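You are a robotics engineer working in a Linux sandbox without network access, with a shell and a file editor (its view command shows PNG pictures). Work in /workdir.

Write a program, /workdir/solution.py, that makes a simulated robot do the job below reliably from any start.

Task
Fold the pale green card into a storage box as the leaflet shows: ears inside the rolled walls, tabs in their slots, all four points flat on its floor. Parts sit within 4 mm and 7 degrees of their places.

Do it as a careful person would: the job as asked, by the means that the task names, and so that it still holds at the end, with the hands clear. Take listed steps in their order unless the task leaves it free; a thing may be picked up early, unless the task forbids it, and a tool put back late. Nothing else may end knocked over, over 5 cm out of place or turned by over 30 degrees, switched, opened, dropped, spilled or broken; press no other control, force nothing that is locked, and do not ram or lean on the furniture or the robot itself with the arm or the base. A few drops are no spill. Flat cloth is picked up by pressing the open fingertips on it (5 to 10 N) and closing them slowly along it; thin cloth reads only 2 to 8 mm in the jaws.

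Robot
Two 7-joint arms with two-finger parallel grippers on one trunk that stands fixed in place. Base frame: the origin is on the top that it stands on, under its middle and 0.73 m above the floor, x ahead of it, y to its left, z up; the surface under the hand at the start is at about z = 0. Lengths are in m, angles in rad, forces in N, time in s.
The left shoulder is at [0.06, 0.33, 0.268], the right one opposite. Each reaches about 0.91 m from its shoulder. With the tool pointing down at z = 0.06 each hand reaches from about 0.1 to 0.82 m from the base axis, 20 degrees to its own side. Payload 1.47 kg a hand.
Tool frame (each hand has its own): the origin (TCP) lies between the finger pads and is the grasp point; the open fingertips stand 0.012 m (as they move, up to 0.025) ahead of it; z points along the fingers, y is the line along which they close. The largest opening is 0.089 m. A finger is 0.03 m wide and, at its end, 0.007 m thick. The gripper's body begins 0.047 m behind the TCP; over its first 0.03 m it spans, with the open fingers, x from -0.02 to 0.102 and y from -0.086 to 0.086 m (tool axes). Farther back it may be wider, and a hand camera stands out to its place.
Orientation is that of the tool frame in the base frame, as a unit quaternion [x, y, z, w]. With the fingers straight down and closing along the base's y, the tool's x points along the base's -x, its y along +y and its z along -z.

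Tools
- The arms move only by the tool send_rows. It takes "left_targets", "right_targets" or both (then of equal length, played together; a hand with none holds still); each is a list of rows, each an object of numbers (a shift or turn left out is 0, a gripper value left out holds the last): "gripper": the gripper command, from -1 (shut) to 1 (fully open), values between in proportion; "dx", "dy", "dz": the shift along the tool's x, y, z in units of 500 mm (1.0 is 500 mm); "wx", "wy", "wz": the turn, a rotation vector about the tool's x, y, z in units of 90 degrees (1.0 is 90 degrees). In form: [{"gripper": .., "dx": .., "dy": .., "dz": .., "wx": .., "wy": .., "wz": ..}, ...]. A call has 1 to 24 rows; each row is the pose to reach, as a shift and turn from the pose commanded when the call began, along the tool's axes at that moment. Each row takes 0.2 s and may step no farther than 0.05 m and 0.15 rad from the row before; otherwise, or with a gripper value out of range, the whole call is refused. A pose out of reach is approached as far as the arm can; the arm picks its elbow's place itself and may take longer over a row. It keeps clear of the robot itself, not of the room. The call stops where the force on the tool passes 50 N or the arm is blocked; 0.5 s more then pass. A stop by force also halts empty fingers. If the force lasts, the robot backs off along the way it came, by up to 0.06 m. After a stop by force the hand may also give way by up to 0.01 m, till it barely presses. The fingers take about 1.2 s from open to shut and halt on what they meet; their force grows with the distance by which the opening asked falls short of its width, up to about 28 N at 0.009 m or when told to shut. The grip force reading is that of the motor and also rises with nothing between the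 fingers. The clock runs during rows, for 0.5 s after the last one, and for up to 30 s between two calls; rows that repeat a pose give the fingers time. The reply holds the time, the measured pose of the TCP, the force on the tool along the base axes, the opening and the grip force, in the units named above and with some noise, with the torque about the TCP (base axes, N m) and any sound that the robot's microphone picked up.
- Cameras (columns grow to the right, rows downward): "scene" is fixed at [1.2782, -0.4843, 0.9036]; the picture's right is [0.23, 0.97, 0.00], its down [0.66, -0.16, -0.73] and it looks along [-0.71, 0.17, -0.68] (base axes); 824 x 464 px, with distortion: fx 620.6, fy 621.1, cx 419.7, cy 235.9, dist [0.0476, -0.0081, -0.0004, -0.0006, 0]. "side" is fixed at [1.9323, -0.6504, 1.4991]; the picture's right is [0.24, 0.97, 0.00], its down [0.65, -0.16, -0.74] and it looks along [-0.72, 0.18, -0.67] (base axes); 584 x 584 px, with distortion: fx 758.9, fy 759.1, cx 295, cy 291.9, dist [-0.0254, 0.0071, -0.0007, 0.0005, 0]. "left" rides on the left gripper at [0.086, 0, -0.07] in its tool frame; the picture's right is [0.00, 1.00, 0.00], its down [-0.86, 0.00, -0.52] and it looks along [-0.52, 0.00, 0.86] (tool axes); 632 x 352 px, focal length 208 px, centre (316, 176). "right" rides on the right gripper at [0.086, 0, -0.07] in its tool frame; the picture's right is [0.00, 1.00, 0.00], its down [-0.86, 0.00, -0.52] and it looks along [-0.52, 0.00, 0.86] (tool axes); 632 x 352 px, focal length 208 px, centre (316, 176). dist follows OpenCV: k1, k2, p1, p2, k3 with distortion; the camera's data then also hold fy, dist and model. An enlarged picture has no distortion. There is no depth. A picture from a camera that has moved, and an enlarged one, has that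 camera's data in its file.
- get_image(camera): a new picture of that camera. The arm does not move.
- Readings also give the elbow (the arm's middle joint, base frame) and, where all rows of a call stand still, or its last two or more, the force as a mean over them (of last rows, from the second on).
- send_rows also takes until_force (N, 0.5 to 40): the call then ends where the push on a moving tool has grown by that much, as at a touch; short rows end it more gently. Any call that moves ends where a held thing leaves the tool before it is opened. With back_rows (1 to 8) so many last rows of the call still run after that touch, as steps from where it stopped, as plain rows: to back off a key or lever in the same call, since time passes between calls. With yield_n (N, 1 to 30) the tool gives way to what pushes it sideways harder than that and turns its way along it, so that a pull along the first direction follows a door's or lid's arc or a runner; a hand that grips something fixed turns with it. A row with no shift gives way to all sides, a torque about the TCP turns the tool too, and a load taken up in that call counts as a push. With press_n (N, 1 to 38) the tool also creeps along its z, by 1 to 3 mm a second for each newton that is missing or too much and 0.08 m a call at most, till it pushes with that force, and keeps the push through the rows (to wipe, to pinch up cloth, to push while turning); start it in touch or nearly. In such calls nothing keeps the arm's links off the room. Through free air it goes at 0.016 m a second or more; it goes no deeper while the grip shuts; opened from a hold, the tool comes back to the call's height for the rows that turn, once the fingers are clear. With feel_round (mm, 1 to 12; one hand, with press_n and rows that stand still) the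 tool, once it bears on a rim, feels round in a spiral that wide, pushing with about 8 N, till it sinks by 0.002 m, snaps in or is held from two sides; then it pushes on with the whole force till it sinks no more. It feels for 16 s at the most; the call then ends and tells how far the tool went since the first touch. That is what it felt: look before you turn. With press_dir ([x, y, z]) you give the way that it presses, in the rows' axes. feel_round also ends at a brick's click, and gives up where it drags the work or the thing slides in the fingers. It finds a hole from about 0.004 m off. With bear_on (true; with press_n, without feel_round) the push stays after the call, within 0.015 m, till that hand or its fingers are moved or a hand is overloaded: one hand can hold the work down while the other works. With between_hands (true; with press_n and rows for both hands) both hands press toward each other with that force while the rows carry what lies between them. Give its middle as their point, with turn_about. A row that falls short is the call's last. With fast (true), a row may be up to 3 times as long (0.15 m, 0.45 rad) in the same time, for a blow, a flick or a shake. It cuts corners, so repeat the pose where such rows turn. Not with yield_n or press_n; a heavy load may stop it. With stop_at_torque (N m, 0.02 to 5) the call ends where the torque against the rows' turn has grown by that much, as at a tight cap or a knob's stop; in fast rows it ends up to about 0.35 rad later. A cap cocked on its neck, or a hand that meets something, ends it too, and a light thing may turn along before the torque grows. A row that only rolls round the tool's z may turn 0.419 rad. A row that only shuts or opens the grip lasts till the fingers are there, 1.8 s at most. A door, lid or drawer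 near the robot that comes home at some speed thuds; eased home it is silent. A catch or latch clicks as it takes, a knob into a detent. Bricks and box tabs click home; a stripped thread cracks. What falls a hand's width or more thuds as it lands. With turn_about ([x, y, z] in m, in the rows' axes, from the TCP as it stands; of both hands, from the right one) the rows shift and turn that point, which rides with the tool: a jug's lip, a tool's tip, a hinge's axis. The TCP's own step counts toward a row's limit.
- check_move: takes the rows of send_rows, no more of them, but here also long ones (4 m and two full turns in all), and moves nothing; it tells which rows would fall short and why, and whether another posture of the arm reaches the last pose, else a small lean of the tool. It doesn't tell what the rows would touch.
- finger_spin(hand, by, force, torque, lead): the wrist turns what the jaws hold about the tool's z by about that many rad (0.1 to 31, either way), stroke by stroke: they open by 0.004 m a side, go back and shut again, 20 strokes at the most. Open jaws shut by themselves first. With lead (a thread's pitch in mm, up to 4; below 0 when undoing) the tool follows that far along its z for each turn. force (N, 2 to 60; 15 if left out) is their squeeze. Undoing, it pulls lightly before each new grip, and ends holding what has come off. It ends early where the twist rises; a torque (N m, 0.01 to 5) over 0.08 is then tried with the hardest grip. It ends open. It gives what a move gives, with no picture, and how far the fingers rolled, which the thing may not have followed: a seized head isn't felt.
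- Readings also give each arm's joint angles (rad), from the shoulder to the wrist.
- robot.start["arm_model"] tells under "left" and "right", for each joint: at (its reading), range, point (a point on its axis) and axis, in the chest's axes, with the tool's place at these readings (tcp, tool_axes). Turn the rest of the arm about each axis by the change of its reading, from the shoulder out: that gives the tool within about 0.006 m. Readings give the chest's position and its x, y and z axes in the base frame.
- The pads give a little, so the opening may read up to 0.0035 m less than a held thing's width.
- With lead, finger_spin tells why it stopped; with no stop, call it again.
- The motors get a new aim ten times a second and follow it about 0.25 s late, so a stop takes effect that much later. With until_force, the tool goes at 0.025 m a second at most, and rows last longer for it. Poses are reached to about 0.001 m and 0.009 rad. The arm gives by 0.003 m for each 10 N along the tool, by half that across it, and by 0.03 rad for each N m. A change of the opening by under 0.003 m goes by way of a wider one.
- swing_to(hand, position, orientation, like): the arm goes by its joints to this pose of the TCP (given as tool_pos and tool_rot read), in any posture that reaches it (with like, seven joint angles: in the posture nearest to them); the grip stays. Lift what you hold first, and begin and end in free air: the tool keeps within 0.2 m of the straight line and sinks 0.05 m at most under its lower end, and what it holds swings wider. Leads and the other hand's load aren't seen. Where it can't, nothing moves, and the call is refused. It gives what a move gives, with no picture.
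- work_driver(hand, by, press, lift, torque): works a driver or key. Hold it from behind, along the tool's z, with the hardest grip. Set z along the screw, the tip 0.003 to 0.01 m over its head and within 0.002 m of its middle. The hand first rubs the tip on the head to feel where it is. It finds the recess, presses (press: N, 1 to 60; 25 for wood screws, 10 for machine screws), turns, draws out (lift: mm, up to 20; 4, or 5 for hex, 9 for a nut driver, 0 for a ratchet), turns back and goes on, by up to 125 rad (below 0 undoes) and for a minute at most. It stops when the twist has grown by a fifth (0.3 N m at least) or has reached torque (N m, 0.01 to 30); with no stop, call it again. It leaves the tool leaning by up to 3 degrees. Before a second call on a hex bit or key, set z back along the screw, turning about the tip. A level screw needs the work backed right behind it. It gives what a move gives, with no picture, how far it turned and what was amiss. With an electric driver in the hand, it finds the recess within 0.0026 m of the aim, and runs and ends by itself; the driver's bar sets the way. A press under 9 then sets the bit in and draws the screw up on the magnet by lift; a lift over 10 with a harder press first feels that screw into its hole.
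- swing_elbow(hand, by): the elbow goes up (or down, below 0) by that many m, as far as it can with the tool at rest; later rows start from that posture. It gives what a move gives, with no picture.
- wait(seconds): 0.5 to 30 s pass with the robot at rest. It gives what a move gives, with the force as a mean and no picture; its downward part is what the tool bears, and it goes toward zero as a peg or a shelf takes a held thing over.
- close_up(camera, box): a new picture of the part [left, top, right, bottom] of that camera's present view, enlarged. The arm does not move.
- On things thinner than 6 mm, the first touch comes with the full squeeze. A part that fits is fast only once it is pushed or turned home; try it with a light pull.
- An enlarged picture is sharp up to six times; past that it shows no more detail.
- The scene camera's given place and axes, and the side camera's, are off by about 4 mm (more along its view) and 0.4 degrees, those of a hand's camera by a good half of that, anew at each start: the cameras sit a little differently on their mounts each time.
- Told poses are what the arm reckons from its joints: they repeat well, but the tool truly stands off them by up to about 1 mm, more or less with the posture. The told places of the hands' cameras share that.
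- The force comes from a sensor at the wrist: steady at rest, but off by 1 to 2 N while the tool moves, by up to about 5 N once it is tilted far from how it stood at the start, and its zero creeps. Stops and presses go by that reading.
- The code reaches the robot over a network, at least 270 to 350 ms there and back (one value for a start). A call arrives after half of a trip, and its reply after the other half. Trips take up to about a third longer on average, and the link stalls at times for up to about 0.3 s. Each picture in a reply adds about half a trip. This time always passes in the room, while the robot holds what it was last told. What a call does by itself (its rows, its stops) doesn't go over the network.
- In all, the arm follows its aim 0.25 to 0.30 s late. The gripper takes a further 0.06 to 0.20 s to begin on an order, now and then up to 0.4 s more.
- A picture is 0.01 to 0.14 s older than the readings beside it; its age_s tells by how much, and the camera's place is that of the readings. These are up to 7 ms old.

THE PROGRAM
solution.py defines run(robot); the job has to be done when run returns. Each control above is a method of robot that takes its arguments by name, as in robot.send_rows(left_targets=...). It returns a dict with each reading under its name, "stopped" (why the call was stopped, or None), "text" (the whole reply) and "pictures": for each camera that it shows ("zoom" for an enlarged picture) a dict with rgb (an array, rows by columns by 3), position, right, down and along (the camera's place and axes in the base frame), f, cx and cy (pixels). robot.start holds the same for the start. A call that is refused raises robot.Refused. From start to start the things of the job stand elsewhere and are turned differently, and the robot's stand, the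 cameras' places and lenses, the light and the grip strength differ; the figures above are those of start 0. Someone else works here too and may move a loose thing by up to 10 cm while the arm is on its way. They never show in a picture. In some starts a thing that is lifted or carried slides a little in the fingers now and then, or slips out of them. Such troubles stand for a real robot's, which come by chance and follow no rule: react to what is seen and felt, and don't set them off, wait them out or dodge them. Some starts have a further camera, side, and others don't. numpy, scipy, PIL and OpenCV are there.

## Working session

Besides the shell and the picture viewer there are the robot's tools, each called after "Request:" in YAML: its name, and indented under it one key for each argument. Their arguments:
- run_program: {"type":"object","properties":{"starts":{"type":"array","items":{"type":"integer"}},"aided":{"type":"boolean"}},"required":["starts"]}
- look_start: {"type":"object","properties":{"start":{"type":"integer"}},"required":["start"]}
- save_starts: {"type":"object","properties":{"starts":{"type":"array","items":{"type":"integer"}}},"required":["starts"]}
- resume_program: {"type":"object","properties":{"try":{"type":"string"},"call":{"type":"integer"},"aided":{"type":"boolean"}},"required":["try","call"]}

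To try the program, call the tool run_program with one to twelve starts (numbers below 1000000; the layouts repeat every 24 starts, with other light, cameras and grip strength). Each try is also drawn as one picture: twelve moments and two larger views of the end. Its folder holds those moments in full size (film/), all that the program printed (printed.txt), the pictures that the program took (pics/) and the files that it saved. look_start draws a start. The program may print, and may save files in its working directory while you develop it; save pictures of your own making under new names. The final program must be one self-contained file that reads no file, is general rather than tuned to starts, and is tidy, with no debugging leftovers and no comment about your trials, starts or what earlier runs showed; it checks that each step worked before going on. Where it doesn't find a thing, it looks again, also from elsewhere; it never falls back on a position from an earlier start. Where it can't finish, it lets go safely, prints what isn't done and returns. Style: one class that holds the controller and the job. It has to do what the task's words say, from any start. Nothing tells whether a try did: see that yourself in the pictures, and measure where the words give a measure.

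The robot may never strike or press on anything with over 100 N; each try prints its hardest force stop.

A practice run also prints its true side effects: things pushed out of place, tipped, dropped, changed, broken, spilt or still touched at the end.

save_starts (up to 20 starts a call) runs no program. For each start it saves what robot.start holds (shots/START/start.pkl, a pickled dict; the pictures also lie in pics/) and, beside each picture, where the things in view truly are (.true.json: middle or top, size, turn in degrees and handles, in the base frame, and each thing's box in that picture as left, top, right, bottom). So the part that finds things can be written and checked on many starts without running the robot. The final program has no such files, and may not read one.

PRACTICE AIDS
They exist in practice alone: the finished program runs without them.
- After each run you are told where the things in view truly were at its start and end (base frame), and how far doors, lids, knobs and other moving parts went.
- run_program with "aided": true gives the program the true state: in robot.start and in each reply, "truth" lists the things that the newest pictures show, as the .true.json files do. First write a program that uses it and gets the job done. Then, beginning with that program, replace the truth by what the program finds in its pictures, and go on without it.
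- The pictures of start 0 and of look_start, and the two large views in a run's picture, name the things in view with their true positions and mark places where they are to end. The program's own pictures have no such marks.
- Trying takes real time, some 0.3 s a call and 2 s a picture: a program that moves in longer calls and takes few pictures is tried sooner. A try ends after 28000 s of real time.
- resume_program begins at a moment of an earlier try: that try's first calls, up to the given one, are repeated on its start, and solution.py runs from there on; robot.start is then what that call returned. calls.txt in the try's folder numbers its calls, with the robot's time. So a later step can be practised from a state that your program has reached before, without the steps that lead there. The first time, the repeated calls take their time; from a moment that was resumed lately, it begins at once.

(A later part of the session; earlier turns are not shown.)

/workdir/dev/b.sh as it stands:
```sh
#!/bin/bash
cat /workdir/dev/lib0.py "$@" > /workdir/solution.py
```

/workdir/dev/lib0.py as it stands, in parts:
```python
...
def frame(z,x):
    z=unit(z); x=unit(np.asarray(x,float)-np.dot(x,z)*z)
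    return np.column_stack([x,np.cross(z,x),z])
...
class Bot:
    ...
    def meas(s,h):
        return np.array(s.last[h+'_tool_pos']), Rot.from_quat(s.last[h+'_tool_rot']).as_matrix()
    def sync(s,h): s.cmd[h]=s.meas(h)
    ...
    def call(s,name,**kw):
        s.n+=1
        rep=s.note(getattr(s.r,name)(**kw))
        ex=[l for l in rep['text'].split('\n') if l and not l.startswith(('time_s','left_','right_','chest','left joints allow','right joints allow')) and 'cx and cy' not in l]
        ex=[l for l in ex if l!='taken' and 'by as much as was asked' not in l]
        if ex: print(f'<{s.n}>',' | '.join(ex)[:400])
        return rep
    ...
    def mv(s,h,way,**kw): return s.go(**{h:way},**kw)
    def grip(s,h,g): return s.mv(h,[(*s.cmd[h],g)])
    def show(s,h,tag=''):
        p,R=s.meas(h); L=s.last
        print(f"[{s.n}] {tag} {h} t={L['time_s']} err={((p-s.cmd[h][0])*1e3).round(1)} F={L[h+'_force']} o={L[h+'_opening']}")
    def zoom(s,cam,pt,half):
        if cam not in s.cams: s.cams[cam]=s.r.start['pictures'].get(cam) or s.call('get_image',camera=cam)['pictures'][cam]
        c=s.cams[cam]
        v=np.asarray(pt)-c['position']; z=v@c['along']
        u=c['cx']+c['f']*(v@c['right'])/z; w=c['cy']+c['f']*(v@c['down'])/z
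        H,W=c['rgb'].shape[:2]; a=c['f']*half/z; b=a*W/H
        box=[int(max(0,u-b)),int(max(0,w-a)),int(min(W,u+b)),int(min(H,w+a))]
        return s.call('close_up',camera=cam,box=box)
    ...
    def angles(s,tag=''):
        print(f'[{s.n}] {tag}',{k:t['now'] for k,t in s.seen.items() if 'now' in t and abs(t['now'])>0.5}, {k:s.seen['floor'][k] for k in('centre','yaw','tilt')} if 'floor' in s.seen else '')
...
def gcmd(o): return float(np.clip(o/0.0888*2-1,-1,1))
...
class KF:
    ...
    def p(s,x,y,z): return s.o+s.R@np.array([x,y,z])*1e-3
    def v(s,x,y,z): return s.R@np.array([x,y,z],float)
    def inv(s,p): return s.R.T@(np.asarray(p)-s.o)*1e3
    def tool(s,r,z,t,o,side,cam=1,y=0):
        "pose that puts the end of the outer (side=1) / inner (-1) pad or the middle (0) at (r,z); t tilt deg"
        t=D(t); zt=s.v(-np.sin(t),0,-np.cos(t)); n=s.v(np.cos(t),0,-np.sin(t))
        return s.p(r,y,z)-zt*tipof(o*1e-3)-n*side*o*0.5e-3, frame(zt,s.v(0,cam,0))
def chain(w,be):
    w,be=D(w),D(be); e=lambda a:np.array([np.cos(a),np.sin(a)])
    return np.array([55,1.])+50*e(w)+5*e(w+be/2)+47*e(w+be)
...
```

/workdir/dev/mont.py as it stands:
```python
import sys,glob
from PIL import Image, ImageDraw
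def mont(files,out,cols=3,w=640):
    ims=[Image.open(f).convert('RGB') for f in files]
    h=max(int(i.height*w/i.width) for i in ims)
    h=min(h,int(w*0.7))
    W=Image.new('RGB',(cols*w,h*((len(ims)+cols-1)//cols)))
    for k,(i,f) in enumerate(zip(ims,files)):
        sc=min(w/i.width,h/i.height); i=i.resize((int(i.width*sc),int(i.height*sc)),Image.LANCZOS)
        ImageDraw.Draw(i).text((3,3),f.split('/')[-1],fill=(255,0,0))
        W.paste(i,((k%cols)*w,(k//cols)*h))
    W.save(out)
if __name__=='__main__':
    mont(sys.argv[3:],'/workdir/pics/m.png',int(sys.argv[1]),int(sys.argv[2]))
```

```bash
cd /workdir; cat > dev/chainsim.py <<'EOF'
import numpy as np
from scipy.optimize import fsolve
D=np.radians
L=np.array([50,5,47,45.])*1e-3; k=np.array([1.04,1,1,.55])*0.14; ty=D(18)
wt=np.array([5250+3200,500,4600,2200])/69300*0.27; cg=np.array([.5,.5,.5,.35])
def pts(q):
    a=np.cumsum(q); return np.vstack([[.055,0],np.array([.055,0])+np.cumsum(L[:,None]*np.c_[np.cos(a),np.sin(a)],0)])
def shape(F,al,set_):
    q=set_.copy()
    def res(q):
        P=pts(q); C=P[:-1]+cg[:,None]*(P[1:]-P[:-1])
        M=np.array([F*((P[-1,0]-P[i,0])*np.sin(al)+(P[-1,1]-P[i,1])*np.cos(al))-(wt[i:]*(C[i:,0]-P[i,0])).sum() for i in range(4)])
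        return M-k*(q-set_)
    return res
if __name__=='__main__':
  for s in (8,15):
    set_=D(np.array([0,0,0,s]))
    for al in (-5,10,20,30):
        out=[]; x=np.r_[set_+0.03,1.0]
        for z in (.02,.03,.045,.06,.075,.09,.105):
            x=fsolve(lambda x:np.r_[shape(x[4],D(al),set_)(x[:4]),pts(x[:4])[-1,1]-z],x)
            out.append(f'{pts(x[:4])[-1,0]*1e3:.1f}/{x[4]:.2f}N')
        print(s,al,out,np.degrees(x[:4]).round(0))
EOF
python3 dev/chainsim.py
```

```text
8 -5 ['199.3/0.65N', '197.1/0.55N', '191.8/0.50N', '184.1/0.49N', '173.4/0.50N', '158.4/0.51N', '135.6/0.56N'] [20. 19. 18. 26.]
8 10 ['199.8/0.18N', '197.5/0.23N', '192.4/0.28N', '184.9/0.33N', '174.5/0.37N', '160.0/0.41N', '138.6/0.48N'] [21. 18. 17. 24.]
8 20 ['199.8/0.12N', '197.6/0.17N', '192.5/0.23N', '185.1/0.27N', '174.9/0.32N', '160.7/0.38N', '140.0/0.46N'] [22. 17. 17. 23.]
8 30 ['199.8/0.10N', '197.6/0.14N', '192.6/0.19N', '185.3/0.24N', '175.2/0.29N', '161.2/0.36N', '141.2/0.45N'] [22. 17. 16. 22.]
15 -5 ['198.5/0.43N', '196.0/0.43N', '190.4/0.43N', '182.4/0.44N', '171.1/0.46N', '155.3/0.49N', '130.5/0.55N'] [20. 19. 18. 33.]
15 10 ['199.0/0.13N', '196.5/0.19N', '191.1/0.25N', '183.3/0.30N', '172.4/0.35N', '157.2/0.40N', '134.3/0.48N'] [21. 18. 17. 31.]
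15 20 ['199.0/0.09N', '196.6/0.14N', '191.3/0.20N', '183.6/0.25N', '172.9/0.31N', '158.1/0.37N', '136.1/0.46N'] [22. 17. 16. 30.]
15 30 ['199.0/0.07N', '196.7/0.11N', '191.4/0.17N', '183.8/0.22N', '173.3/0.28N', '158.8/0.35N', '137.6/0.45N'] [22. 17. 16. 29.]
```

```bash
cd /workdir; cat > dev/e14.py <<'EOF'
def run(robot):
    b=Bot(robot); W,H='left','right'
    K=KF([0.385,0.436],D(89))
    def fin(r,z,t=0,y=3.5):
        t=D(t); R=frame(K.v(-np.sin(t),0,-np.cos(t)),K.v(1,0,0))
        return K.p(r,y,z)-R[:,2]*0.0244+0.015*R[:,0],R
    def look(tag,x=90,z=60,half=0.11):
        b.zoom('scene',K.p(x,0,z),half); b.angles(tag)
    b.mv(W,[(*fin(210,80,0),-1),fin(210,6,0)])
    b.mv(W,[fin(210,-5,0)],until_force=1.5,step=0.001)
    dz=(b.cmd[W][0]-fin(210,0,0)[0])[2]*1e3; print('dz',dz)
    b.mv(W,[fin(207,dz+3,0)]+[fin(207,dz-0.3,0)]*4+[fin(200.5,dz-0.3,0)]*3,step=0.002)
    b.mv(W,[fin(x,dz+z) for x,z in ((200.3,2),(200,5),(199.3,10),(198,16),(196,22),(193.5,28),(190.5,34),(189,36),(189,36))],step=0.008); look('curl',x=150,z=20,half=0.07)
    b.mv(W,[fin(196,30),fin(206,25),fin(208,2),fin(208,2)],step=0.01); look('set',x=150,z=20,half=0.07)
    m=9
    b.mv(W,[fin(x-2.5,z-m) for x,z in ((200.5,11),(199.3,20),(197,30),(191.7,45))],step=0.005); look('45',x=150,z=20,half=0.07)
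    b.mv(W,[fin(x-2.5,z-m) for x,z in ((184,60),(173.5,75),(158.5,90),(136,105))],step=0.008); look('105')
    b.mv(W,[fin(110,100),fin(85,92)],step=0.01); look('70')
    b.mv(W,[fin(55,86),fin(26,81),fin(26,81)],step=0.01); look('100')
    b.mv(W,[fin(100,100),fin(120,200)]); look('free')
EOF
dev/b.sh dev/e14.py
```

```text
(no output)
```

Request:
resume_program:
  try: "012_start1"
  call: 8
  aided: true

```text
start 1: the program ran to its end; ended at 48 s after 18 calls; force stops 0; side effects: storage is still touched; picture: runs/024_start1/film.png
truly, at the start (base frame, m): pale green storage box middle [0.385, 0.436, 0.01], turned -91.0 degrees; pale green storage box left wall middle [0.386, 0.516, 0.01], turned to -0.0 degrees (shut 90.0, open 0.0); pale green storage box left rim middle [0.386, 0.543, 0.01], turned to -0.0 degrees (shut 90.0, open 0.0); pale green storage box left near ear middle [0.458, 0.514, 0.01], turned to -0.0 degrees (shut 90.0, open 0.0); pale green storage box left inner wall middle [0.387, 0.569, 0.01], turned to -0.0 degrees (shut 90.0, open 0.0); pale green storage box back wall middle [0.465, 0.435, 0.01], turned to -0.0 degrees (shut 90.0, open 0.0); pale green storage box left far ear middle [0.314, 0.516, 0.01], turned to -0.0 degrees (shut 90.0, open 0.0); pale green storage box back rim middle [0.492, 0.434, 0.01], turned to -0.0 degrees (shut 90.0, open 0.0); pale green storage box left point middle [0.387, 0.61, 0.01], turned to -0.0 degrees (shut -90.0, open 0.0); pale green storage box front wall middle [0.305, 0.437, 0.01], turned to -0.0 degrees (shut 90.0, open 0.0); pale green storage box back inner wall middle [0.519, 0.434, 0.01], turned to -0.0 degrees (shut 90.0, open 0.0); storage box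 board middle [0.442, 0.377, 0.005], turned -136.0 degrees; pale green storage box front rim middle [0.277, 0.437, 0.01], turned to -0.0 degrees (shut 90.0, open 0.0); pale green storage box right wall middle [0.384, 0.356, 0.01], turned to -0.0 degrees (shut 90.0, open 0.0); pale green storage box right far ear middle [0.456, 0.355, 0.01], turned to -0.0 degrees (shut 90.0, open 0.0); pale green storage box front inner wall middle [0.251, 0.438, 0.01], turned to -0.0 degrees (shut 90.0, open 0.0)
truly, at the end (base frame, m): pale green storage box middle [0.385, 0.436, 0.01], turned -91.0 degrees; pale green storage box right wall middle [0.384, 0.356, 0.01], turned to 0.0 degrees (shut 90.0, open 0.0); pale green storage box right rim middle [0.383, 0.329, 0.01], turned to -0.0 degrees (shut 90.0, open 0.0); storage box board middle [0.442, 0.377, 0.005], turned -136.0 degrees; pale green storage box right near ear middle [0.312, 0.358, 0.01], turned to 0.0 degrees (shut 90.0, open 0.0); pale green storage box right far ear middle [0.456, 0.356, 0.01], turned to 0.0 degrees (shut 90.0, open 0.0); pale green storage box right inner wall middle [0.383, 0.302, 0.01], turned to -0.0 degrees (shut 90.0, open 0.0); pale green storage box front wall middle [0.305, 0.437, 0.01], turned to 0.0 degrees (shut 90.0, open 0.0); pale green storage box back wall middle [0.465, 0.435, 0.01], turned to 0.0 degrees (shut 90.0, open 0.0); pale green storage box front rim middle [0.277, 0.438, 0.01], turned to -0.0 degrees (shut 90.0, open 0.0); pale green storage box back rim middle [0.492, 0.434, 0.01], turned to -0.0 degrees (shut 90.0, open 0.0); pale green storage box right point middle [0.382, 0.262, 0.01], turned to -0.0 degrees (shut -90.0, open 0.0); pale green storage box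 left wall middle [0.386, 0.516, 0.012], turned to 4.4 degrees (shut 90.0, open 0.0); pale green storage box front inner wall middle [0.251, 0.438, 0.01], turned to -0.0 degrees (shut 90.0, open 0.0); pale green storage box left far ear middle [0.314, 0.516, 0.012], turned to 0.0 degrees (shut 90.0, open 0.0); pale green storage box back inner wall middle [0.519, 0.434, 0.01], turned to -0.0 degrees (shut 90.0, open 0.0)
truly, parts that move: pale green storage box left wall turns from 90 (shut) to 0 (open) degrees: -0 at the start, -0 to 21.4 on the way, 4.4 at the end; pale green storage box left rim turns from 90 (shut) to 0 (open) degrees: -0 at the start, -0 to 14.9 on the way, 6.4 at the end; pale green storage box left near ear turns from 90 (shut) to 0 (open) degrees: -0 at the start, -0 to -0 on the way, 0 at the end; pale green storage box left inner wall turns from 90 (shut) to 0 (open) degrees: -0 at the start, -1.7 to 14.5 on the way, -1.7 at the end; pale green storage box back wall turns from 90 (shut) to 0 (open) degrees: -0 at the start, -0 to -0 on the way, 0 at the end; pale green storage box left far ear turns from 90 (shut) to 0 (open) degrees: -0 at the start, -0 to -0 on the way, 0 at the end; pale green storage box back rim turns from 90 (shut) to 0 (open) degrees: -0 at the start, -0 to -0 on the way, -0 at the end; pale green storage box left point turns from -90 (shut) to 0 (open) degrees: -0 at the start, -0 to 44 on the way, 37.8 at the end
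dz -0.09999999999999593
[6] curl {'left point': 41.8, 'left inner wall': 2.5, 'left rim': 1.5} {'centre': [0.385, 0.436, 0.01], 'yaw': -91.0, 'tilt': 0}
[8] set {'left point': 17.6, 'left inner wall': 1.0, 'left rim': 1.1} {'centre': [0.385, 0.436, 0.01], 'yaw': -91.0, 'tilt': 0}
[10] 45 {'left point': 29.3, 'left inner wall': 4.9, 'left rim': 5.0, 'left wall': 4.4} {'centre': [0.385, 0.436, 0.01], 'yaw': -91.0, 'tilt': 0}
[12] 105 {'left point': 44.0, 'left inner wall': 14.5, 'left rim': 14.9, 'left wall': 21.3} {'centre': [0.385, 0.436, 0.01], 'yaw': -91.0, 'tilt': 0}
[14] 70 {'left rim': 6.4, 'left inner wall': -1.7, 'left point': 37.8, 'left wall': 4.4} {'centre': [0.385, 0.436, 0.01], 'yaw': -91.0, 'tilt': 0}
[16] 100 {'left wall': 4.4, 'left rim': 6.4} {'centre': [0.385, 0.436, 0.01], 'yaw': -91.0, 'tilt': 0}
[18] free {'left wall': 4.4} {'centre': [0.385, 0.436, 0.01], 'yaw': -91.0, 'tilt': 0}
```

```bash
cd /workdir; cat > dev/e15.py <<'EOF'
def run(robot):
    b=Bot(robot); W,H='left','right'
    K=KF([0.385,0.436],D(89)); cam=1
    def look(tag,x=70,z=60,half=0.11):
        b.zoom('scene',K.p(x,0,z),half); b.angles(tag)
    p,R=b.cmd[W]
    pad=lambda r,z,o=60,t=0: (*K.tool(r,z,t,o,1,cam),gcmd(o*1e-3))
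    b.mv(W,[(p+[0,0.005,0.05],R),pad(209,50),pad(209,50),pad(209,6),pad(209,6)]); b.show(W)
    m=9
    b.mv(W,[pad(x-2.5,z-m) for x,z in ((200,15),(199,21),(196.5,30),(191,45))],step=0.005); look('45',x=150,z=20,half=0.07)
    b.mv(W,[pad(x-2.5,z-m) for x,z in ((183,60),(172.5,75),(157.5,90),(138,103))],step=0.008); look('103')
    b.mv(W,[pad(135,80),pad(133,70),pad(131,70,45),pad(129,70,30),pad(127,71,15),pad(126,72,0)]+[pad(126,72,0)]*3,step=0.01); b.show(W); look('pinch')
    d=12
    def hold(w,be,t):
        c=chain(w,be); a=D(90-t)
        return K.tool(c[0]+d*np.cos(a),c[1]+d*np.sin(a),t,2,0,cam)
    b.mv(W,[hold(35,30,0),hold(50,30,0),hold(65,30,0),hold(80,30,0)],step=0.015); look('80')
    p,R=b.cmd[H]; b.sync(H)
    b.mv(H,[(p+[0,0,0.03],R),(p-R[:,2]*0.15+[0,0,0.05],R),(p+[-0.05,-0.35,0.2],R)])
    b.mv(W,[hold(90,40,-5),hold(95,60,-12),hold(98,80,-20)],step=0.015); look('80b',x=30)
    b.mv(W,[hold(100,100,-27),hold(102,120,-32)],step=0.01); look('120',x=30); b.show(W)
EOF
dev/b.sh dev/e15.py; cat runs/024_start1/calls.txt | cut -c1-100 | tail -20
```

```text
7 15.1 s send_rows
8 16.7 s send_rows
9 20.6 s send_rows
10 23.2 s send_rows
11 26.9 s send_rows
12 29.5 s send_rows
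13 29.8 s get_image
14 30.3 s close_up
15 32.7 s send_rows
16 33.0 s close_up
17 36.2 s send_rows
18 36.5 s close_up
19 40.1 s send_rows
20 40.4 s close_up
21 42.7 s send_rows
22 43.0 s close_up
23 45.6 s send_rows
24 45.9 s close_up
25 47.9 s send_rows
26 48.2 s close_up
```

Request:
resume_program:
  try: "024_start1"
  call: 16
  aided: true

```text
start 1: the program ran to its end; ended at 61 s after 15 calls; force stops 0; side effects: none; picture: runs/025_start1/film.png
truly, at the start (base frame, m): pale green storage box middle [0.385, 0.436, 0.01], turned -91.0 degrees; pale green storage box left wall middle [0.386, 0.516, 0.01], turned to -0.0 degrees (shut 90.0, open 0.0); pale green storage box left rim middle [0.386, 0.543, 0.01], turned to -0.0 degrees (shut 90.0, open 0.0); pale green storage box left near ear middle [0.458, 0.514, 0.01], turned to -0.0 degrees (shut 90.0, open 0.0); pale green storage box left inner wall middle [0.387, 0.569, 0.01], turned to -0.0 degrees (shut 90.0, open 0.0); pale green storage box back wall middle [0.465, 0.435, 0.01], turned to -0.0 degrees (shut 90.0, open 0.0); pale green storage box left far ear middle [0.314, 0.516, 0.01], turned to -0.0 degrees (shut 90.0, open 0.0); pale green storage box back rim middle [0.492, 0.434, 0.01], turned to -0.0 degrees (shut 90.0, open 0.0); pale green storage box left point middle [0.387, 0.61, 0.01], turned to -0.0 degrees (shut -90.0, open 0.0); pale green storage box front wall middle [0.305, 0.437, 0.01], turned to -0.0 degrees (shut 90.0, open 0.0); pale green storage box back inner wall middle [0.519, 0.434, 0.01], turned to -0.0 degrees (shut 90.0, open 0.0); storage box board middle [0.442, 0.377, 0.005], turned -136.0 degrees; pale green storage box front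 rim middle [0.277, 0.437, 0.01], turned to -0.0 degrees (shut 90.0, open 0.0); pale green storage box right wall middle [0.384, 0.356, 0.01], turned to -0.0 degrees (shut 90.0, open 0.0); pale green storage box right far ear middle [0.456, 0.355, 0.01], turned to -0.0 degrees (shut 90.0, open 0.0); pale green storage box front inner wall middle [0.251, 0.438, 0.01], turned to -0.0 degrees (shut 90.0, open 0.0)
truly, at the end (base frame, m): pale green storage box middle [0.385, 0.436, 0.01], turned -91.0 degrees; pale green storage box right wall middle [0.384, 0.356, 0.01], turned to 0.0 degrees (shut 90.0, open 0.0); storage box board middle [0.442, 0.377, 0.005], turned -136.0 degrees; pale green storage box front wall middle [0.305, 0.437, 0.01], turned to 0.0 degrees (shut 90.0, open 0.0); pale green storage box back wall middle [0.465, 0.435, 0.01], turned to 0.0 degrees (shut 90.0, open 0.0); pale green storage box right rim middle [0.383, 0.329, 0.01], turned to -0.0 degrees (shut 90.0, open 0.0); pale green storage box left wall middle [0.386, 0.516, 0.011], turned to 3.2 degrees (shut 90.0, open 0.0); pale green storage box right near ear middle [0.312, 0.358, 0.01], turned to 0.0 degrees (shut 90.0, open 0.0); pale green storage box right far ear middle [0.456, 0.356, 0.01], turned to 0.0 degrees (shut 90.0, open 0.0); pale green storage box front rim middle [0.277, 0.438, 0.01], turned to -0.0 degrees (shut 90.0, open 0.0); pale green storage box back rim middle [0.492, 0.434, 0.01], turned to -0.0 degrees (shut 90.0, open 0.0); pale green storage box left far ear middle [0.314, 0.516, 0.011], turned to 0.0 degrees (shut 90.0, open 0.0); pale green storage box left near ear middle [0.458, 0.514, 0.011], turned to 0.0 degrees (shut 90.0, open 0.0); pale green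 storage box right inner wall middle [0.383, 0.302, 0.01], turned to -0.0 degrees (shut 90.0, open 0.0); pale green storage box left rim middle [0.387, 0.543, 0.013], turned to -0.6 degrees (shut 90.0, open 0.0); pale green storage box front inner wall middle [0.251, 0.438, 0.01], turned to -0.0 degrees (shut 90.0, open 0.0)
truly, parts that move: pale green storage box left wall turns from 90 (shut) to 0 (open) degrees: -0 at the start, -0 to 18.9 on the way, 3.2 at the end; pale green storage box left rim turns from 90 (shut) to 0 (open) degrees: -0 at the start, -0.6 to 14.9 on the way, -0.6 at the end; pale green storage box left near ear turns from 90 (shut) to 0 (open) degrees: -0 at the start, -0 to -0 on the way, 0 at the end; pale green storage box left inner wall turns from 90 (shut) to 0 (open) degrees: -0 at the start, -0.5 to 14.5 on the way, -0.5 at the end; pale green storage box back wall turns from 90 (shut) to 0 (open) degrees: -0 at the start, -0 to -0 on the way, 0 at the end; pale green storage box left far ear turns from 90 (shut) to 0 (open) degrees: -0 at the start, -0 to -0 on the way, 0 at the end; pale green storage box back rim turns from 90 (shut) to 0 (open) degrees: -0 at the start, -0 to -0 on the way, -0 at the end; pale green storage box left point turns from -90 (shut) to 0 (open) degrees: -0 at the start, -0 to 46.6 on the way, 45.3 at the end
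[1]  left t=37.9 err=[-0.2 -0.3  0.1] F=[-0.5, 0.2, -0.1] o=0.0605
[4] 45 {'left point': 31.8, 'left inner wall': 4.5, 'left rim': 4.5, 'left wall': 3.7} {'centre': [0.385, 0.436, 0.01], 'yaw': -91.0, 'tilt': 0}
[6] 103 {'left point': 46.6, 'left inner wall': 14.3, 'left rim': 14.7, 'left wall': 18.7} {'centre': [0.385, 0.436, 0.01], 'yaw': -91.0, 'tilt': 0}
[7]  left t=48.6 err=[-0.8 -0.3  0.1] F=[-0.5, -0.1, 0.1] o=0.0
[8] pinch {'left point': 45.3, 'left rim': -0.6, 'left wall': 3.2} {'centre': [0.385, 0.436, 0.01], 'yaw': -91.0, 'tilt': 0}
[10] 80 {'left wall': 3.2, 'left rim': -0.6} {'centre': [0.385, 0.436, 0.01], 'yaw': -91.0, 'tilt': 0}
[13] 80b {'left wall': 3.2, 'left rim': -0.6} {'centre': [0.385, 0.436, 0.01], 'yaw': -91.0, 'tilt': 0}
[15] 120 {'left wall': 3.2, 'left rim': -0.6} {'centre': [0.385, 0.436, 0.01], 'yaw': -91.0, 'tilt': 0}
[15]  left t=60.6 err=[-0.4  0.   0.6] F=[-0.3, 1.0, -0.6] o=0.0
```

```bash
cd /workdir; cat > dev/e15.py <<'EOF'
def run(robot):
    b=Bot(robot); W,H='left','right'
    K=KF([0.385,0.436],D(89)); cam=1
    def look(tag,x=70,z=60,half=0.11):
        b.zoom('scene',K.p(x,0,z),half); b.angles(tag)
    def fin(r,z,t=0,y=3.5):
        t=D(t); R=frame(K.v(-np.sin(t),0,-np.cos(t)),K.v(1,0,0))
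        return K.p(r,y,z)-R[:,2]*0.0244+0.015*R[:,0],R
    b.mv(W,[fin(187,38),fin(185,40),fin(185,40),fin(192,34),fin(204,28),fin(206,50)],step=0.008)
    pad=lambda r,z,o=42,t=0: (*K.tool(r,z,t,o,1,cam),gcmd(o*1e-3))
    b.mv(W,[pad(206,50),pad(206,50),pad(206,12),pad(205,7),pad(205,7)]); look('set',x=150,z=20,half=0.07)
    m=14
    b.mv(W,[pad(x-1.5,z-m) for x,z in ((198,21),(195.2,30),(189,45),(180.3,60),(168.5,75),(151.5,90),(141,97))],step=0.006); look('97')
    b.mv(W,[pad(137,85,32)]*2+[pad(134,86,22)]*2+[pad(131,87,12)]*2+[pad(128,88,0)]*4,step=0.01); b.show(W); look('pinch')
    d=30
    def hold(w,be,t):
        c=chain(w,be); a=D(90-t)
        return K.tool(c[0]+d*np.cos(a),c[1]+d*np.sin(a),t,2,0,cam)
    b.mv(W,[hold(35,30,0),hold(50,30,0),hold(65,30,0),hold(80,30,0),hold(95,25,-5),hold(110,20,-15)],step=0.015); look('110')
    b.grip(W,gcmd(0.088)); look('free')
EOF
dev/b.sh dev/e15.py
```

```text
(no output)
```

Request:
resume_program:
  try: "024_start1"
  call: 14
  aided: true

```text
start 1: the program ran to its end; ended at 54 s after 12 calls; force stops 0; side effects: storage is still touched; picture: runs/026_start1/film.png
truly, at the start (base frame, m): pale green storage box middle [0.385, 0.436, 0.01], turned -91.0 degrees; pale green storage box left wall middle [0.386, 0.516, 0.01], turned to -0.0 degrees (shut 90.0, open 0.0); pale green storage box left rim middle [0.386, 0.543, 0.01], turned to -0.0 degrees (shut 90.0, open 0.0); pale green storage box left near ear middle [0.458, 0.514, 0.01], turned to -0.0 degrees (shut 90.0, open 0.0); pale green storage box left inner wall middle [0.387, 0.569, 0.01], turned to -0.0 degrees (shut 90.0, open 0.0); pale green storage box back wall middle [0.465, 0.435, 0.01], turned to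 -0.0 degrees (shut 90.0, open 0.0); pale green storage box left far ear middle [0.314, 0.516, 0.01], turned to -0.0 degrees (shut 90.0, open 0.0); pale green storage box back rim middle [0.492, 0.434, 0.01], turned to -0.0 degrees (shut 90.0, open 0.0); pale green storage box left point middle [0.387, 0.61, 0.01], turned to -0.0 degrees (shut -90.0, open 0.0); pale green storage box front wall middle [0.305, 0.437, 0.01], turned to -0.0 degrees (shut 90.0, open 0.0); pale green storage box back inner wall middle [0.519, 0.434, 0.01], turned to -0.0 degrees (shut 90.0, open 0.0); storage box board middle [0.442, 0.377, 0.005], turned -136.0 degrees; pale green storage box front rim middle [0.277, 0.437, 0.01], turned to -0.0 degrees (shut 90.0, open 0.0); pale green storage box right wall middle [0.384, 0.356, 0.01], turned to -0.0 degrees (shut 90.0, open 0.0); pale green storage box right far ear middle [0.456, 0.355, 0.01], turned to -0.0 degrees (shut 90.0, open 0.0); pale green storage box front inner wall middle [0.251, 0.438, 0.01], turned to -0.0 degrees (shut 90.0, open 0.0)
truly, at the end (base frame, m): pale green storage box middle [0.385, 0.436, 0.01], turned -91.0 degrees; pale green storage box right wall middle [0.384, 0.356, 0.01], turned to 0.0 degrees (shut 90.0, open 0.0); pale green storage box right rim middle [0.383, 0.329, 0.01], turned to 0.0 degrees (shut 90.0, open 0.0); storage box board middle [0.442, 0.377, 0.005], turned -136.0 degrees; pale green storage box right near ear middle [0.312, 0.358, 0.01], turned to 0.0 degrees (shut 90.0, open 0.0); pale green storage box right far ear middle [0.456, 0.356, 0.01], turned to 0.0 degrees (shut 90.0, open 0.0); pale green storage box right inner wall middle [0.383, 0.302, 0.01], turned to 0.0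 degrees (shut 90.0, open 0.0); pale green storage box front wall middle [0.305, 0.437, 0.01], turned to 0.0 degrees (shut 90.0, open 0.0); pale green storage box back wall middle [0.465, 0.435, 0.01], turned to 0.0 degrees (shut 90.0, open 0.0); pale green storage box front rim middle [0.277, 0.437, 0.01], turned to -0.0 degrees (shut 90.0, open 0.0); pale green storage box left wall middle [0.386, 0.511, 0.026], turned to 38.3 degrees (shut 90.0, open 0.0); pale green storage box back rim middle [0.492, 0.435, 0.01], turned to -0.0 degrees (shut 90.0, open 0.0); pale green storage box right point middle [0.383, 0.262, 0.01], turned to 0.0 degrees (shut -90.0, open 0.0); pale green storage box front inner wall middle [0.251, 0.438, 0.01], turned to -0.0 degrees (shut 90.0, open 0.0); pale green storage box left far ear middle [0.314, 0.511, 0.025], turned to 0.0 degrees (shut 90.0, open 0.0); pale green storage box left rim middle [0.386, 0.532, 0.043], turned to 19.6 degrees (shut 90.0, open 0.0)
truly, parts that move: pale green storage box left wall turns from 90 (shut) to 0 (open) degrees: -0 at the start, -0 to 82.2 on the way, 38.3 at the end; pale green storage box left rim turns from 90 (shut) to 0 (open) degrees: -0 at the start, -0 to 44.4 on the way, 19.6 at the end; pale green storage box left near ear turns from 90 (shut) to 0 (open) degrees: -0 at the start, -0 to -0 on the way, -0 at the end; pale green storage box left inner wall turns from 90 (shut) to 0 (open) degrees: -0 at the start, -0 to 13.7 on the way, 11.8 at the end; pale green storage box back wall turns from 90 (shut) to 0 (open) degrees: -0 at the start, -0 to -0 on the way, 0 at the end; pale green storage box left far ear turns from 90 (shut) to 0 (open) degrees: -0 at the start, -0 to -0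 on the way, 0 at the end; pale green storage box back rim turns from 90 (shut) to 0 (open) degrees: -0 at the start, -0 to -0 on the way, -0 at the end; pale green storage box left point turns from -90 (shut) to 0 (open) degrees: -0 at the start, -11.1 to 64.3 on the way, -11.1 at the end
[4] set {'left point': 17.5, 'left inner wall': 1.0, 'left rim': 1.1} {'centre': [0.385, 0.436, 0.01], 'yaw': -91.0, 'tilt': 0}
[6] 97 {'left point': 57.1, 'left inner wall': 13.5, 'left rim': 13.8, 'left wall': 13.7} {'centre': [0.385, 0.436, 0.01], 'yaw': -91.0, 'tilt': 0}
[7]  left t=47.0 err=[-0.2  0.3  0.9] F=[0.1, 1.1, 0.3] o=0.0024
[8] pinch {'left point': 64.3, 'left inner wall': 13.7, 'left rim': 14.1, 'left wall': 15.9} {'centre': [0.385, 0.436, 0.01], 'yaw': -91.0, 'tilt': 0}
[10] 110 {'left point': -11.1, 'left inner wall': 11.8, 'left wall': 82.1, 'left rim': 44.4} {'centre': [0.385, 0.436, 0.01], 'yaw': -91.0, 'tilt': 0}
[12] free {'left wall': 38.3, 'left rim': 19.6} {'centre': [0.385, 0.436, 0.01], 'yaw': -91.0, 'tilt': 0}
```

```bash
cd /workdir
cat runs/026_start1/calls.txt | tail -13; python3 dev/mont.py 3 620 runs/026_start1/pics/*zoom.png
```

```text
14 30.3 s close_up
15 33.4 s send_rows
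16 37.6 s send_rows
17 38.0 s get_image
18 38.4 s close_up
19 43.7 s send_rows
20 44.0 s close_up
21 47.0 s send_rows
22 47.3 s close_up
23 50.9 s send_rows
24 51.3 s close_up
25 53.7 s send_rows
26 54.0 s close_up
```

View /workdir/pics/m.png

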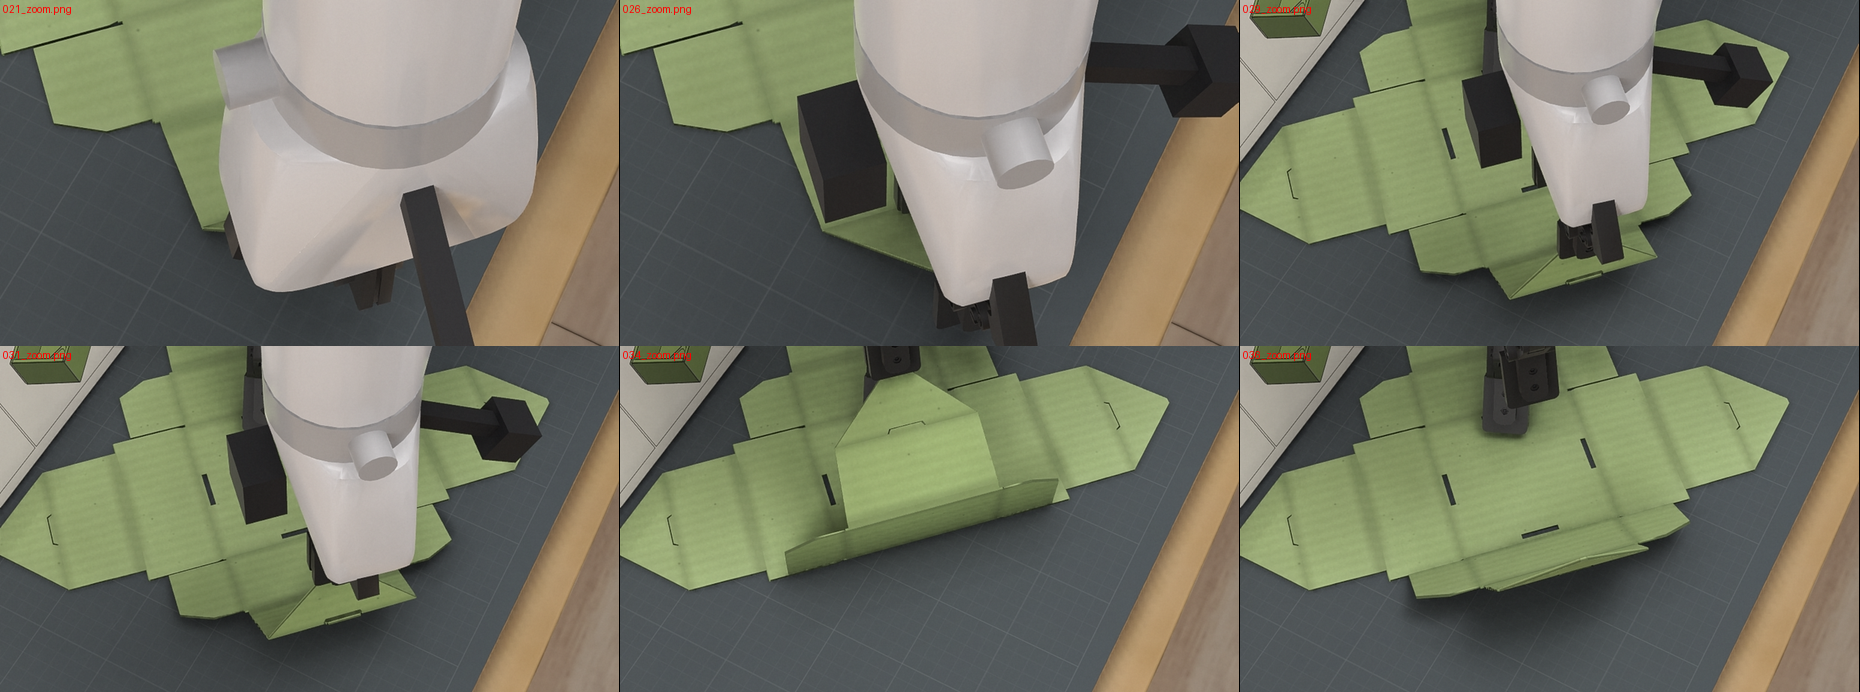

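```bash
cd /workdir; cat > dev/e16.py <<'EOF'
def run(robot):
    b=Bot(robot); W,H='left','right'
    K=KF([0.385,0.436],D(89)); cam=1
    def look(tag,x=70,z=60,half=0.11):
        b.zoom('scene',K.p(x,0,z),half); b.angles(tag)
    def F(tag,s=1.5):
        r=b.call('wait',seconds=s); p,R=b.meas(W)
        print(tag,'tip',K.inv(p+R[:,2]*0.0244).round(1),'F',(K.R.T@np.array(r.get(W+'_mean force',r[W+'_force']))).round(2),'M',(K.R.T@np.array(r[W+'_moment'])).round(3))
        return r
    print(F('held')['text']); F('held',30); F('held',30); look('held')
    b.grip(W,gcmd(0.088)); F('free'); look('free'); F('free',30); look('free30')
EOF
dev/b.sh dev/e16.py
```

```text
(no output)
```

Request:
resume_program:
  try: "026_start1"
  call: 24
  aided: true

```text
start 1: the program ran to its end; ended at 153 s after 10 calls; force stops 0; side effects: storage is still touched; picture: runs/027_start1/film.png
truly, at the start (base frame, m): pale green storage box middle [0.385, 0.436, 0.01], turned -91.0 degrees; pale green storage box left wall middle [0.386, 0.516, 0.01], turned to -0.0 degrees (shut 90.0, open 0.0); pale green storage box left rim middle [0.386, 0.543, 0.01], turned to -0.0 degrees (shut 90.0, open 0.0); pale green storage box left near ear middle [0.458, 0.514, 0.01], turned to -0.0 degrees (shut 90.0, open 0.0); pale green storage box left inner wall middle [0.387, 0.569, 0.01], turned to -0.0 degrees (shut 90.0, open 0.0); pale green storage box back wall middle [0.465, 0.435, 0.01], turned to -0.0 degrees (shut 90.0, open 0.0); pale green storage box left far ear middle [0.314, 0.516, 0.01], turned to -0.0 degrees (shut 90.0, open 0.0); pale green storage box back rim middle [0.492, 0.434, 0.01], turned to -0.0 degrees (shut 90.0, open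 0.0); pale green storage box left point middle [0.387, 0.61, 0.01], turned to -0.0 degrees (shut -90.0, open 0.0); pale green storage box front wall middle [0.305, 0.437, 0.01], turned to -0.0 degrees (shut 90.0, open 0.0); pale green storage box back inner wall middle [0.519, 0.434, 0.01], turned to -0.0 degrees (shut 90.0, open 0.0); storage box board middle [0.442, 0.377, 0.005], turned -136.0 degrees; pale green storage box front rim middle [0.277, 0.437, 0.01], turned to -0.0 degrees (shut 90.0, open 0.0); pale green storage box right wall middle [0.384, 0.356, 0.01], turned to -0.0 degrees (shut 90.0, open 0.0); pale green storage box right far ear middle [0.456, 0.355, 0.01], turned to -0.0 degrees (shut 90.0, open 0.0); pale green storage box front inner wall middle [0.251, 0.438, 0.01], turned to -0.0 degrees (shut 90.0, open 0.0)
truly, at the end (base frame, m): pale green storage box middle [0.385, 0.436, 0.01], turned -91.0 degrees; pale green storage box right wall middle [0.384, 0.356, 0.01], turned to 0.0 degrees (shut 90.0, open 0.0); pale green storage box right rim middle [0.383, 0.329, 0.01], turned to -0.0 degrees (shut 90.0, open 0.0); storage box board middle [0.442, 0.377, 0.005], turned -136.0 degrees; pale green storage box right near ear middle [0.312, 0.358, 0.01], turned to 0.0 degrees (shut 90.0, open 0.0); pale green storage box right far ear middle [0.456, 0.356, 0.01], turned to 0.0 degrees (shut 90.0, open 0.0); pale green storage box right inner wall middle [0.383, 0.303, 0.01], turned to -0.0 degrees (shut 90.0, open 0.0); pale green storage box front wall middle [0.304, 0.437, 0.01], turned to 0.0 degrees (shut 90.0, open 0.0); pale green storage box back wall middle [0.465, 0.435, 0.01], turned to 0.0 degrees (shut 90.0, open 0.0);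 pale green storage box front rim middle [0.277, 0.437, 0.01], turned to -0.0 degrees (shut 90.0, open 0.0); pale green storage box left wall middle [0.385, 0.509, 0.028], turned to 45.4 degrees (shut 90.0, open 0.0); pale green storage box back rim middle [0.492, 0.435, 0.01], turned to -0.0 degrees (shut 90.0, open 0.0); pale green storage box left point middle [0.386, 0.548, 0.111], turned to 3.9 degrees (shut -90.0, open 0.0); pale green storage box right point middle [0.383, 0.262, 0.01], turned to 0.0 degrees (shut -90.0, open 0.0); pale green storage box left inner wall middle [0.386, 0.536, 0.073], turned to 0.9 degrees (shut 90.0, open 0.0); pale green storage box left far ear middle [0.314, 0.509, 0.027], turned to 0.0 degrees (shut 90.0, open 0.0)
truly, parts that move: pale green storage box left wall turns from 90 (shut) to 0 (open) degrees: -0 at the start, -0 to 82.9 on the way, 45.4 at the end; pale green storage box left rim turns from 90 (shut) to 0 (open) degrees: -0 at the start, -0 to 47.2 on the way, 47.2 at the end; pale green storage box left near ear turns from 90 (shut) to 0 (open) degrees: -0 at the start, -0 to -0 on the way, -0 at the end; pale green storage box left inner wall turns from 90 (shut) to 0 (open) degrees: -0 at the start, -0 to 13.7 on the way, 0.9 at the end; pale green storage box back wall turns from 90 (shut) to 0 (open) degrees: -0 at the start, -0 to -0 on the way, 0 at the end; pale green storage box left far ear turns from 90 (shut) to 0 (open) degrees: -0 at the start, -0 to -0 on the way, 0 at the end; pale green storage box back rim turns from 90 (shut) to 0 (open) degrees: -0 at the start, -0 to -0 on the way, -0 at the end; pale green storage box left point turns from -90 (shut) to 0 (open) degrees: -0 at the start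, -15.8 to 64.3 on the way, 3.9 at the end
held tip [ -2.2  -0.2 117.8] F [ 0.56 -1.55  1.03] M [-0.12   0.018 -0.04 ]
time_s: 53.8
left_tool_pos: [0.3849, 0.4275, 0.1504]
left_tool_rot: [0.008, 0.991, 0.131, 0.004]
left_force: [1.8, 0.6, 1.0]
left_mean force: [1.56, 0.53, 1.03]
left_moment: [-0.02, -0.12, -0.04]
left_opening: 0.0027
left_gripper_force: 24.7
left_joint angles: [-0.63, -0.419, 0.475, 2.681, -0.099, 0.782, 3.007]
left_elbow: [0.0121, 0.2658, 0.5549]
right_tool_pos: [0.3786, 0.3876, 0.0315]
right_tool_rot: [0.186, 0.92, 0.337, 0.068]
right_force: [-0.7, -1.6, 5.4]
right_mean force: [-0.7, -1.81, 5.57]
right_still pressing with: 6
right_moment: [0.02, 0.0, 0.03]
right_opening: 0.0
right_gripper_force: 18.2
right_joint angles: [1.133, 1.04, 0.026, 1.361, -0.012, 0.037, -1.592]
right_elbow: [0.177, -0.0769, 0.3708]
chest position: [-0.0001, -0.0001, 0.268]
chest axes: [[1.0, 0.0, 0.0001], [0.0, 1.0, 0.0001], [-0.0001, -0.0001, 1.0]]
held tip [ -2.2   0.1 117.7] F [ 0.55 -1.22  0.78] M [-0.04   0.009 -0.01 ]
held tip [ -2.2   0.1 118.1] F [0.66 0.12 0.62] M [-0.021  0.03  -0.02 ]
[5] held {'left point': -15.3, 'left inner wall': 9.9, 'left wall': 82.9, 'left rim': 47.2} {'centre': [0.385, 0.436, 0.01], 'yaw': -91.0, 'tilt': 0}
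free tip [ -2.2   0.2 117.8] F [ 0.73  0.18 -0.35] M [-0.031  0.069 -0.02 ]
[8] free {'left wall': 45.4, 'left point': 4.0, 'left inner wall': 0.9} {'centre': [0.385, 0.436, 0.01], 'yaw': -91.0, 'tilt': 0}
free tip [ -2.2   0.2 117.8] F [ 0.62  0.21 -0.29] M [-0.061  0.059 -0.02 ]
[10] free30 {'left wall': 45.4, 'left point': 3.9, 'left inner wall': 0.9} {'centre': [0.385, 0.436, 0.01], 'yaw': -91.0, 'tilt': 0}
```

```bash
cd /workdir; cat > dev/e16.py <<'EOF'
def run(robot):
    b=Bot(robot); W,H='left','right'
    K=KF([0.385,0.436],D(89)); cam=1
    def look(tag,x=70,z=60,half=0.11):
        b.zoom('scene',K.p(x,0,z),half); b.angles(tag)
    P=lambda a,t: K.tool(55+131*np.cos(D(a)),131*np.sin(D(a)),t,2,0,cam)
    for i in range(3):
        b.mv(W,[P(105,-8),P(90,0),P(75,5),P(60,10),P(55,10),P(60,10),P(75,5),P(90,0),P(105,-8),P(116,-15),P(116,-15)],step=0.015); look('held')
    b.grip(W,gcmd(0.088)); look('free'); b.call('get_image',camera=W); b.angles()
EOF
dev/b.sh dev/e16.py
```

```text
(no output)
```

Request:
resume_program:
  try: "026_start1"
  call: 24
  aided: true

```text
start 1: the program ran to its end; ended at 77 s after 13 calls; force stops 0; side effects: storage is still touched; picture: runs/028_start1/film.png
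truly, at the start (base frame, m): pale green storage box middle [0.385, 0.436, 0.01], turned -91.0 degrees; pale green storage box left wall middle [0.386, 0.516, 0.01], turned to -0.0 degrees (shut 90.0, open 0.0); pale green storage box left rim middle [0.386, 0.543, 0.01], turned to -0.0 degrees (shut 90.0, open 0.0); pale green storage box left near ear middle [0.458, 0.514, 0.01], turned to -0.0 degrees (shut 90.0, open 0.0); pale green storage box left inner wall middle [0.387, 0.569, 0.01], turned to -0.0 degrees (shut 90.0, open 0.0); pale green storage box back wall middle [0.465, 0.435, 0.01], turned to -0.0 degrees (shut 90.0, open 0.0); pale green storage box left far ear middle [0.314, 0.516, 0.01], turned to -0.0 degrees (shut 90.0, open 0.0); pale green storage box back rim middle [0.492, 0.434, 0.01], turned to -0.0 degrees (shut 90.0, open 0.0); pale green storage box left point middle [0.387, 0.61, 0.01], turned to -0.0 degrees (shut -90.0, open 0.0); pale green storage box front wall middle [0.305, 0.437, 0.01], turned to -0.0 degrees (shut 90.0, open 0.0); pale green storage box back inner wall middle [0.519, 0.434, 0.01], turned to -0.0 degrees (shut 90.0, open 0.0); storage box board middle [0.442, 0.377, 0.005], turned -136.0 degrees; pale green storage box front rim middle [0.277, 0.437, 0.01], turned to -0.0 degrees (shut 90.0, open 0.0); pale green storage box right wall middle [0.384, 0.356, 0.01], turned to -0.0 degrees (shut 90.0, open 0.0); pale green storage box right far ear middle [0.456, 0.355, 0.01], turned to -0.0 degrees (shut 90.0, open 0.0); pale green storage box front inner wall middle [0.251, 0.438, 0.01], turned to -0.0 degrees (shut 90.0, open 0.0)
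truly, at the end (base frame, m): pale green storage box middle [0.385, 0.436, 0.01], turned -91.0 degrees; pale green storage box right wall middle [0.384, 0.356, 0.01], turned to 0.0 degrees (shut 90.0, open 0.0); pale green storage box right rim middle [0.383, 0.329, 0.01], turned to -0.0 degrees (shut 90.0, open 0.0); storage box board middle [0.442, 0.377, 0.005], turned -136.0 degrees; pale green storage box right near ear middle [0.312, 0.358, 0.01], turned to 0.1 degrees (shut 90.0, open 0.0); pale green storage box right far ear middle [0.456, 0.356, 0.01], turned to 0.0 degrees (shut 90.0, open 0.0); pale green storage box right inner wall middle [0.383, 0.303, 0.01], turned to -0.0 degrees (shut 90.0, open 0.0); pale green storage box front wall middle [0.305, 0.437, 0.01], turned to 0.1 degrees (shut 90.0, open 0.0); pale green storage box back wall middle [0.465, 0.436, 0.01], turned to 0.0 degrees (shut 90.0, open 0.0); pale green storage box front rim middle [0.277, 0.438, 0.01], turned to -0.0 degrees (shut 90.0, open 0.0); pale green storage box left wall middle [0.386, 0.509, 0.028], turned to 44.6 degrees (shut 90.0, open 0.0); pale green storage box back rim middle [0.492, 0.435, 0.01], turned to -0.0 degrees (shut 90.0, open 0.0); pale green storage box right point middle [0.383, 0.263, 0.01], turned to -0.0 degrees (shut -90.0, open 0.0); pale green storage box left point middle [0.386, 0.549, 0.11], turned to 4.0 degrees (shut -90.0, open 0.0); pale green storage box left inner wall middle [0.386, 0.537, 0.072], turned to 0.9 degrees (shut 90.0, open 0.0); pale green storage box left far ear middle [0.314, 0.51, 0.027], turned to 0.0 degrees (shut 90.0, open 0.0)
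truly, parts that move: pale green storage box left wall turns from 90 (shut) to 0 (open) degrees: -0 at the start, -0 to 83.8 on the way, 44.6 at the end; pale green storage box left rim turns from 90 (shut) to 0 (open) degrees: -0 at the start, -0 to 49.4 on the way, 49.4 at the end; pale green storage box left near ear turns from 90 (shut) to 0 (open) degrees: -0 at the start, -0 to -0 on the way, -0 at the end; pale green storage box left inner wall turns from 90 (shut) to 0 (open) degrees: -0 at the start, -0 to 11.8 on the way, 0.9 at the end; pale green storage box back wall turns from 90 (shut) to 0 (open) degrees: -0 at the start, -0 to -0 on the way, 0 at the end; pale green storage box left far ear turns from 90 (shut) to 0 (open) degrees: -0 at the start, -0 to -0 on the way, 0 at the end; pale green storage box back rim turns from 90 (shut) to 0 (open) degrees: -0 at the start, -0 to -0 on the way, -0 at the end; pale green storage box left point turns from -90 (shut) to 0 (open) degrees: -0 at the start, -18.3 to 4 on the way, 4 at the end
[4] held {'left point': -15.7, 'left inner wall': 10.5, 'left wall': 83.2, 'left rim': 46.7} {'centre': [0.385, 0.436, 0.01], 'yaw': -91.0, 'tilt': 0}
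[7] held {'left point': -17.1, 'left inner wall': 9.8, 'left wall': 83.7, 'left rim': 47.5} {'centre': [0.385, 0.436, 0.01], 'yaw': -91.0, 'tilt': 0}
[10] held {'left point': -18.3, 'left inner wall': 10.0, 'left wall': 82.5, 'left rim': 49.4} {'centre': [0.385, 0.436, 0.01], 'yaw': -91.0, 'tilt': 0}
[12] free {'left wall': 44.6, 'left point': 4.0, 'left inner wall': 0.9} {'centre': [0.385, 0.436, 0.01], 'yaw': -91.0, 'tilt': 0}
[13]  {'left wall': 44.6, 'left point': 4.0, 'left inner wall': 0.9} {'centre': [0.385, 0.436, 0.01], 'yaw': -91.0, 'tilt': 0}
```

```bash
cd /workdir
cat > dev/e17.py <<'EOF'
def run(robot):
    b=Bot(robot); W,H='left','right'
    K=KF([0.385,0.436],D(89)); cam=1
    def look(tag,x=30,z=50,half=0.11):
        b.zoom('scene',K.p(x,0,z),half); b.angles(tag)
    p,R=b.cmd[H]
    b.mv(H,[(p+[0,0,0.01],R),(p-R[:,2]*0.15+[0,0,0.0],R),(p+[-0.05,-0.35,0.2],R)]); look('alone')
    d=38
    def hold(w,be,t):
        c=chain(w,be); a=D(90-t)
        return K.tool(c[0]+d*np.cos(a),c[1]+d*np.sin(a),t,2,0,cam)
    b.mv(W,[hold(92,60,-20),hold(100,70,-25)],step=0.01); look('70'); print(b.last['left_joint angles'])
    b.mv(W,[hold(105,90,-30),hold(108,110,-35)],step=0.01); b.call('wait',seconds=4); look('110'); b.show(W); print(b.last['left_joint angles'])
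    b.mv(W,[hold(100,80,-28),hold(80,70,-10),hold(68,62,0)],step=0.01); look('back')
    p,R=b.cmd[W]
    b.mv(W,[(p,R,gcmd(0.06))]*4+[(p+[0,0,0.06],R)]); look('free')
EOF
dev/b.sh dev/e17.py
```

```text
(no output)
```

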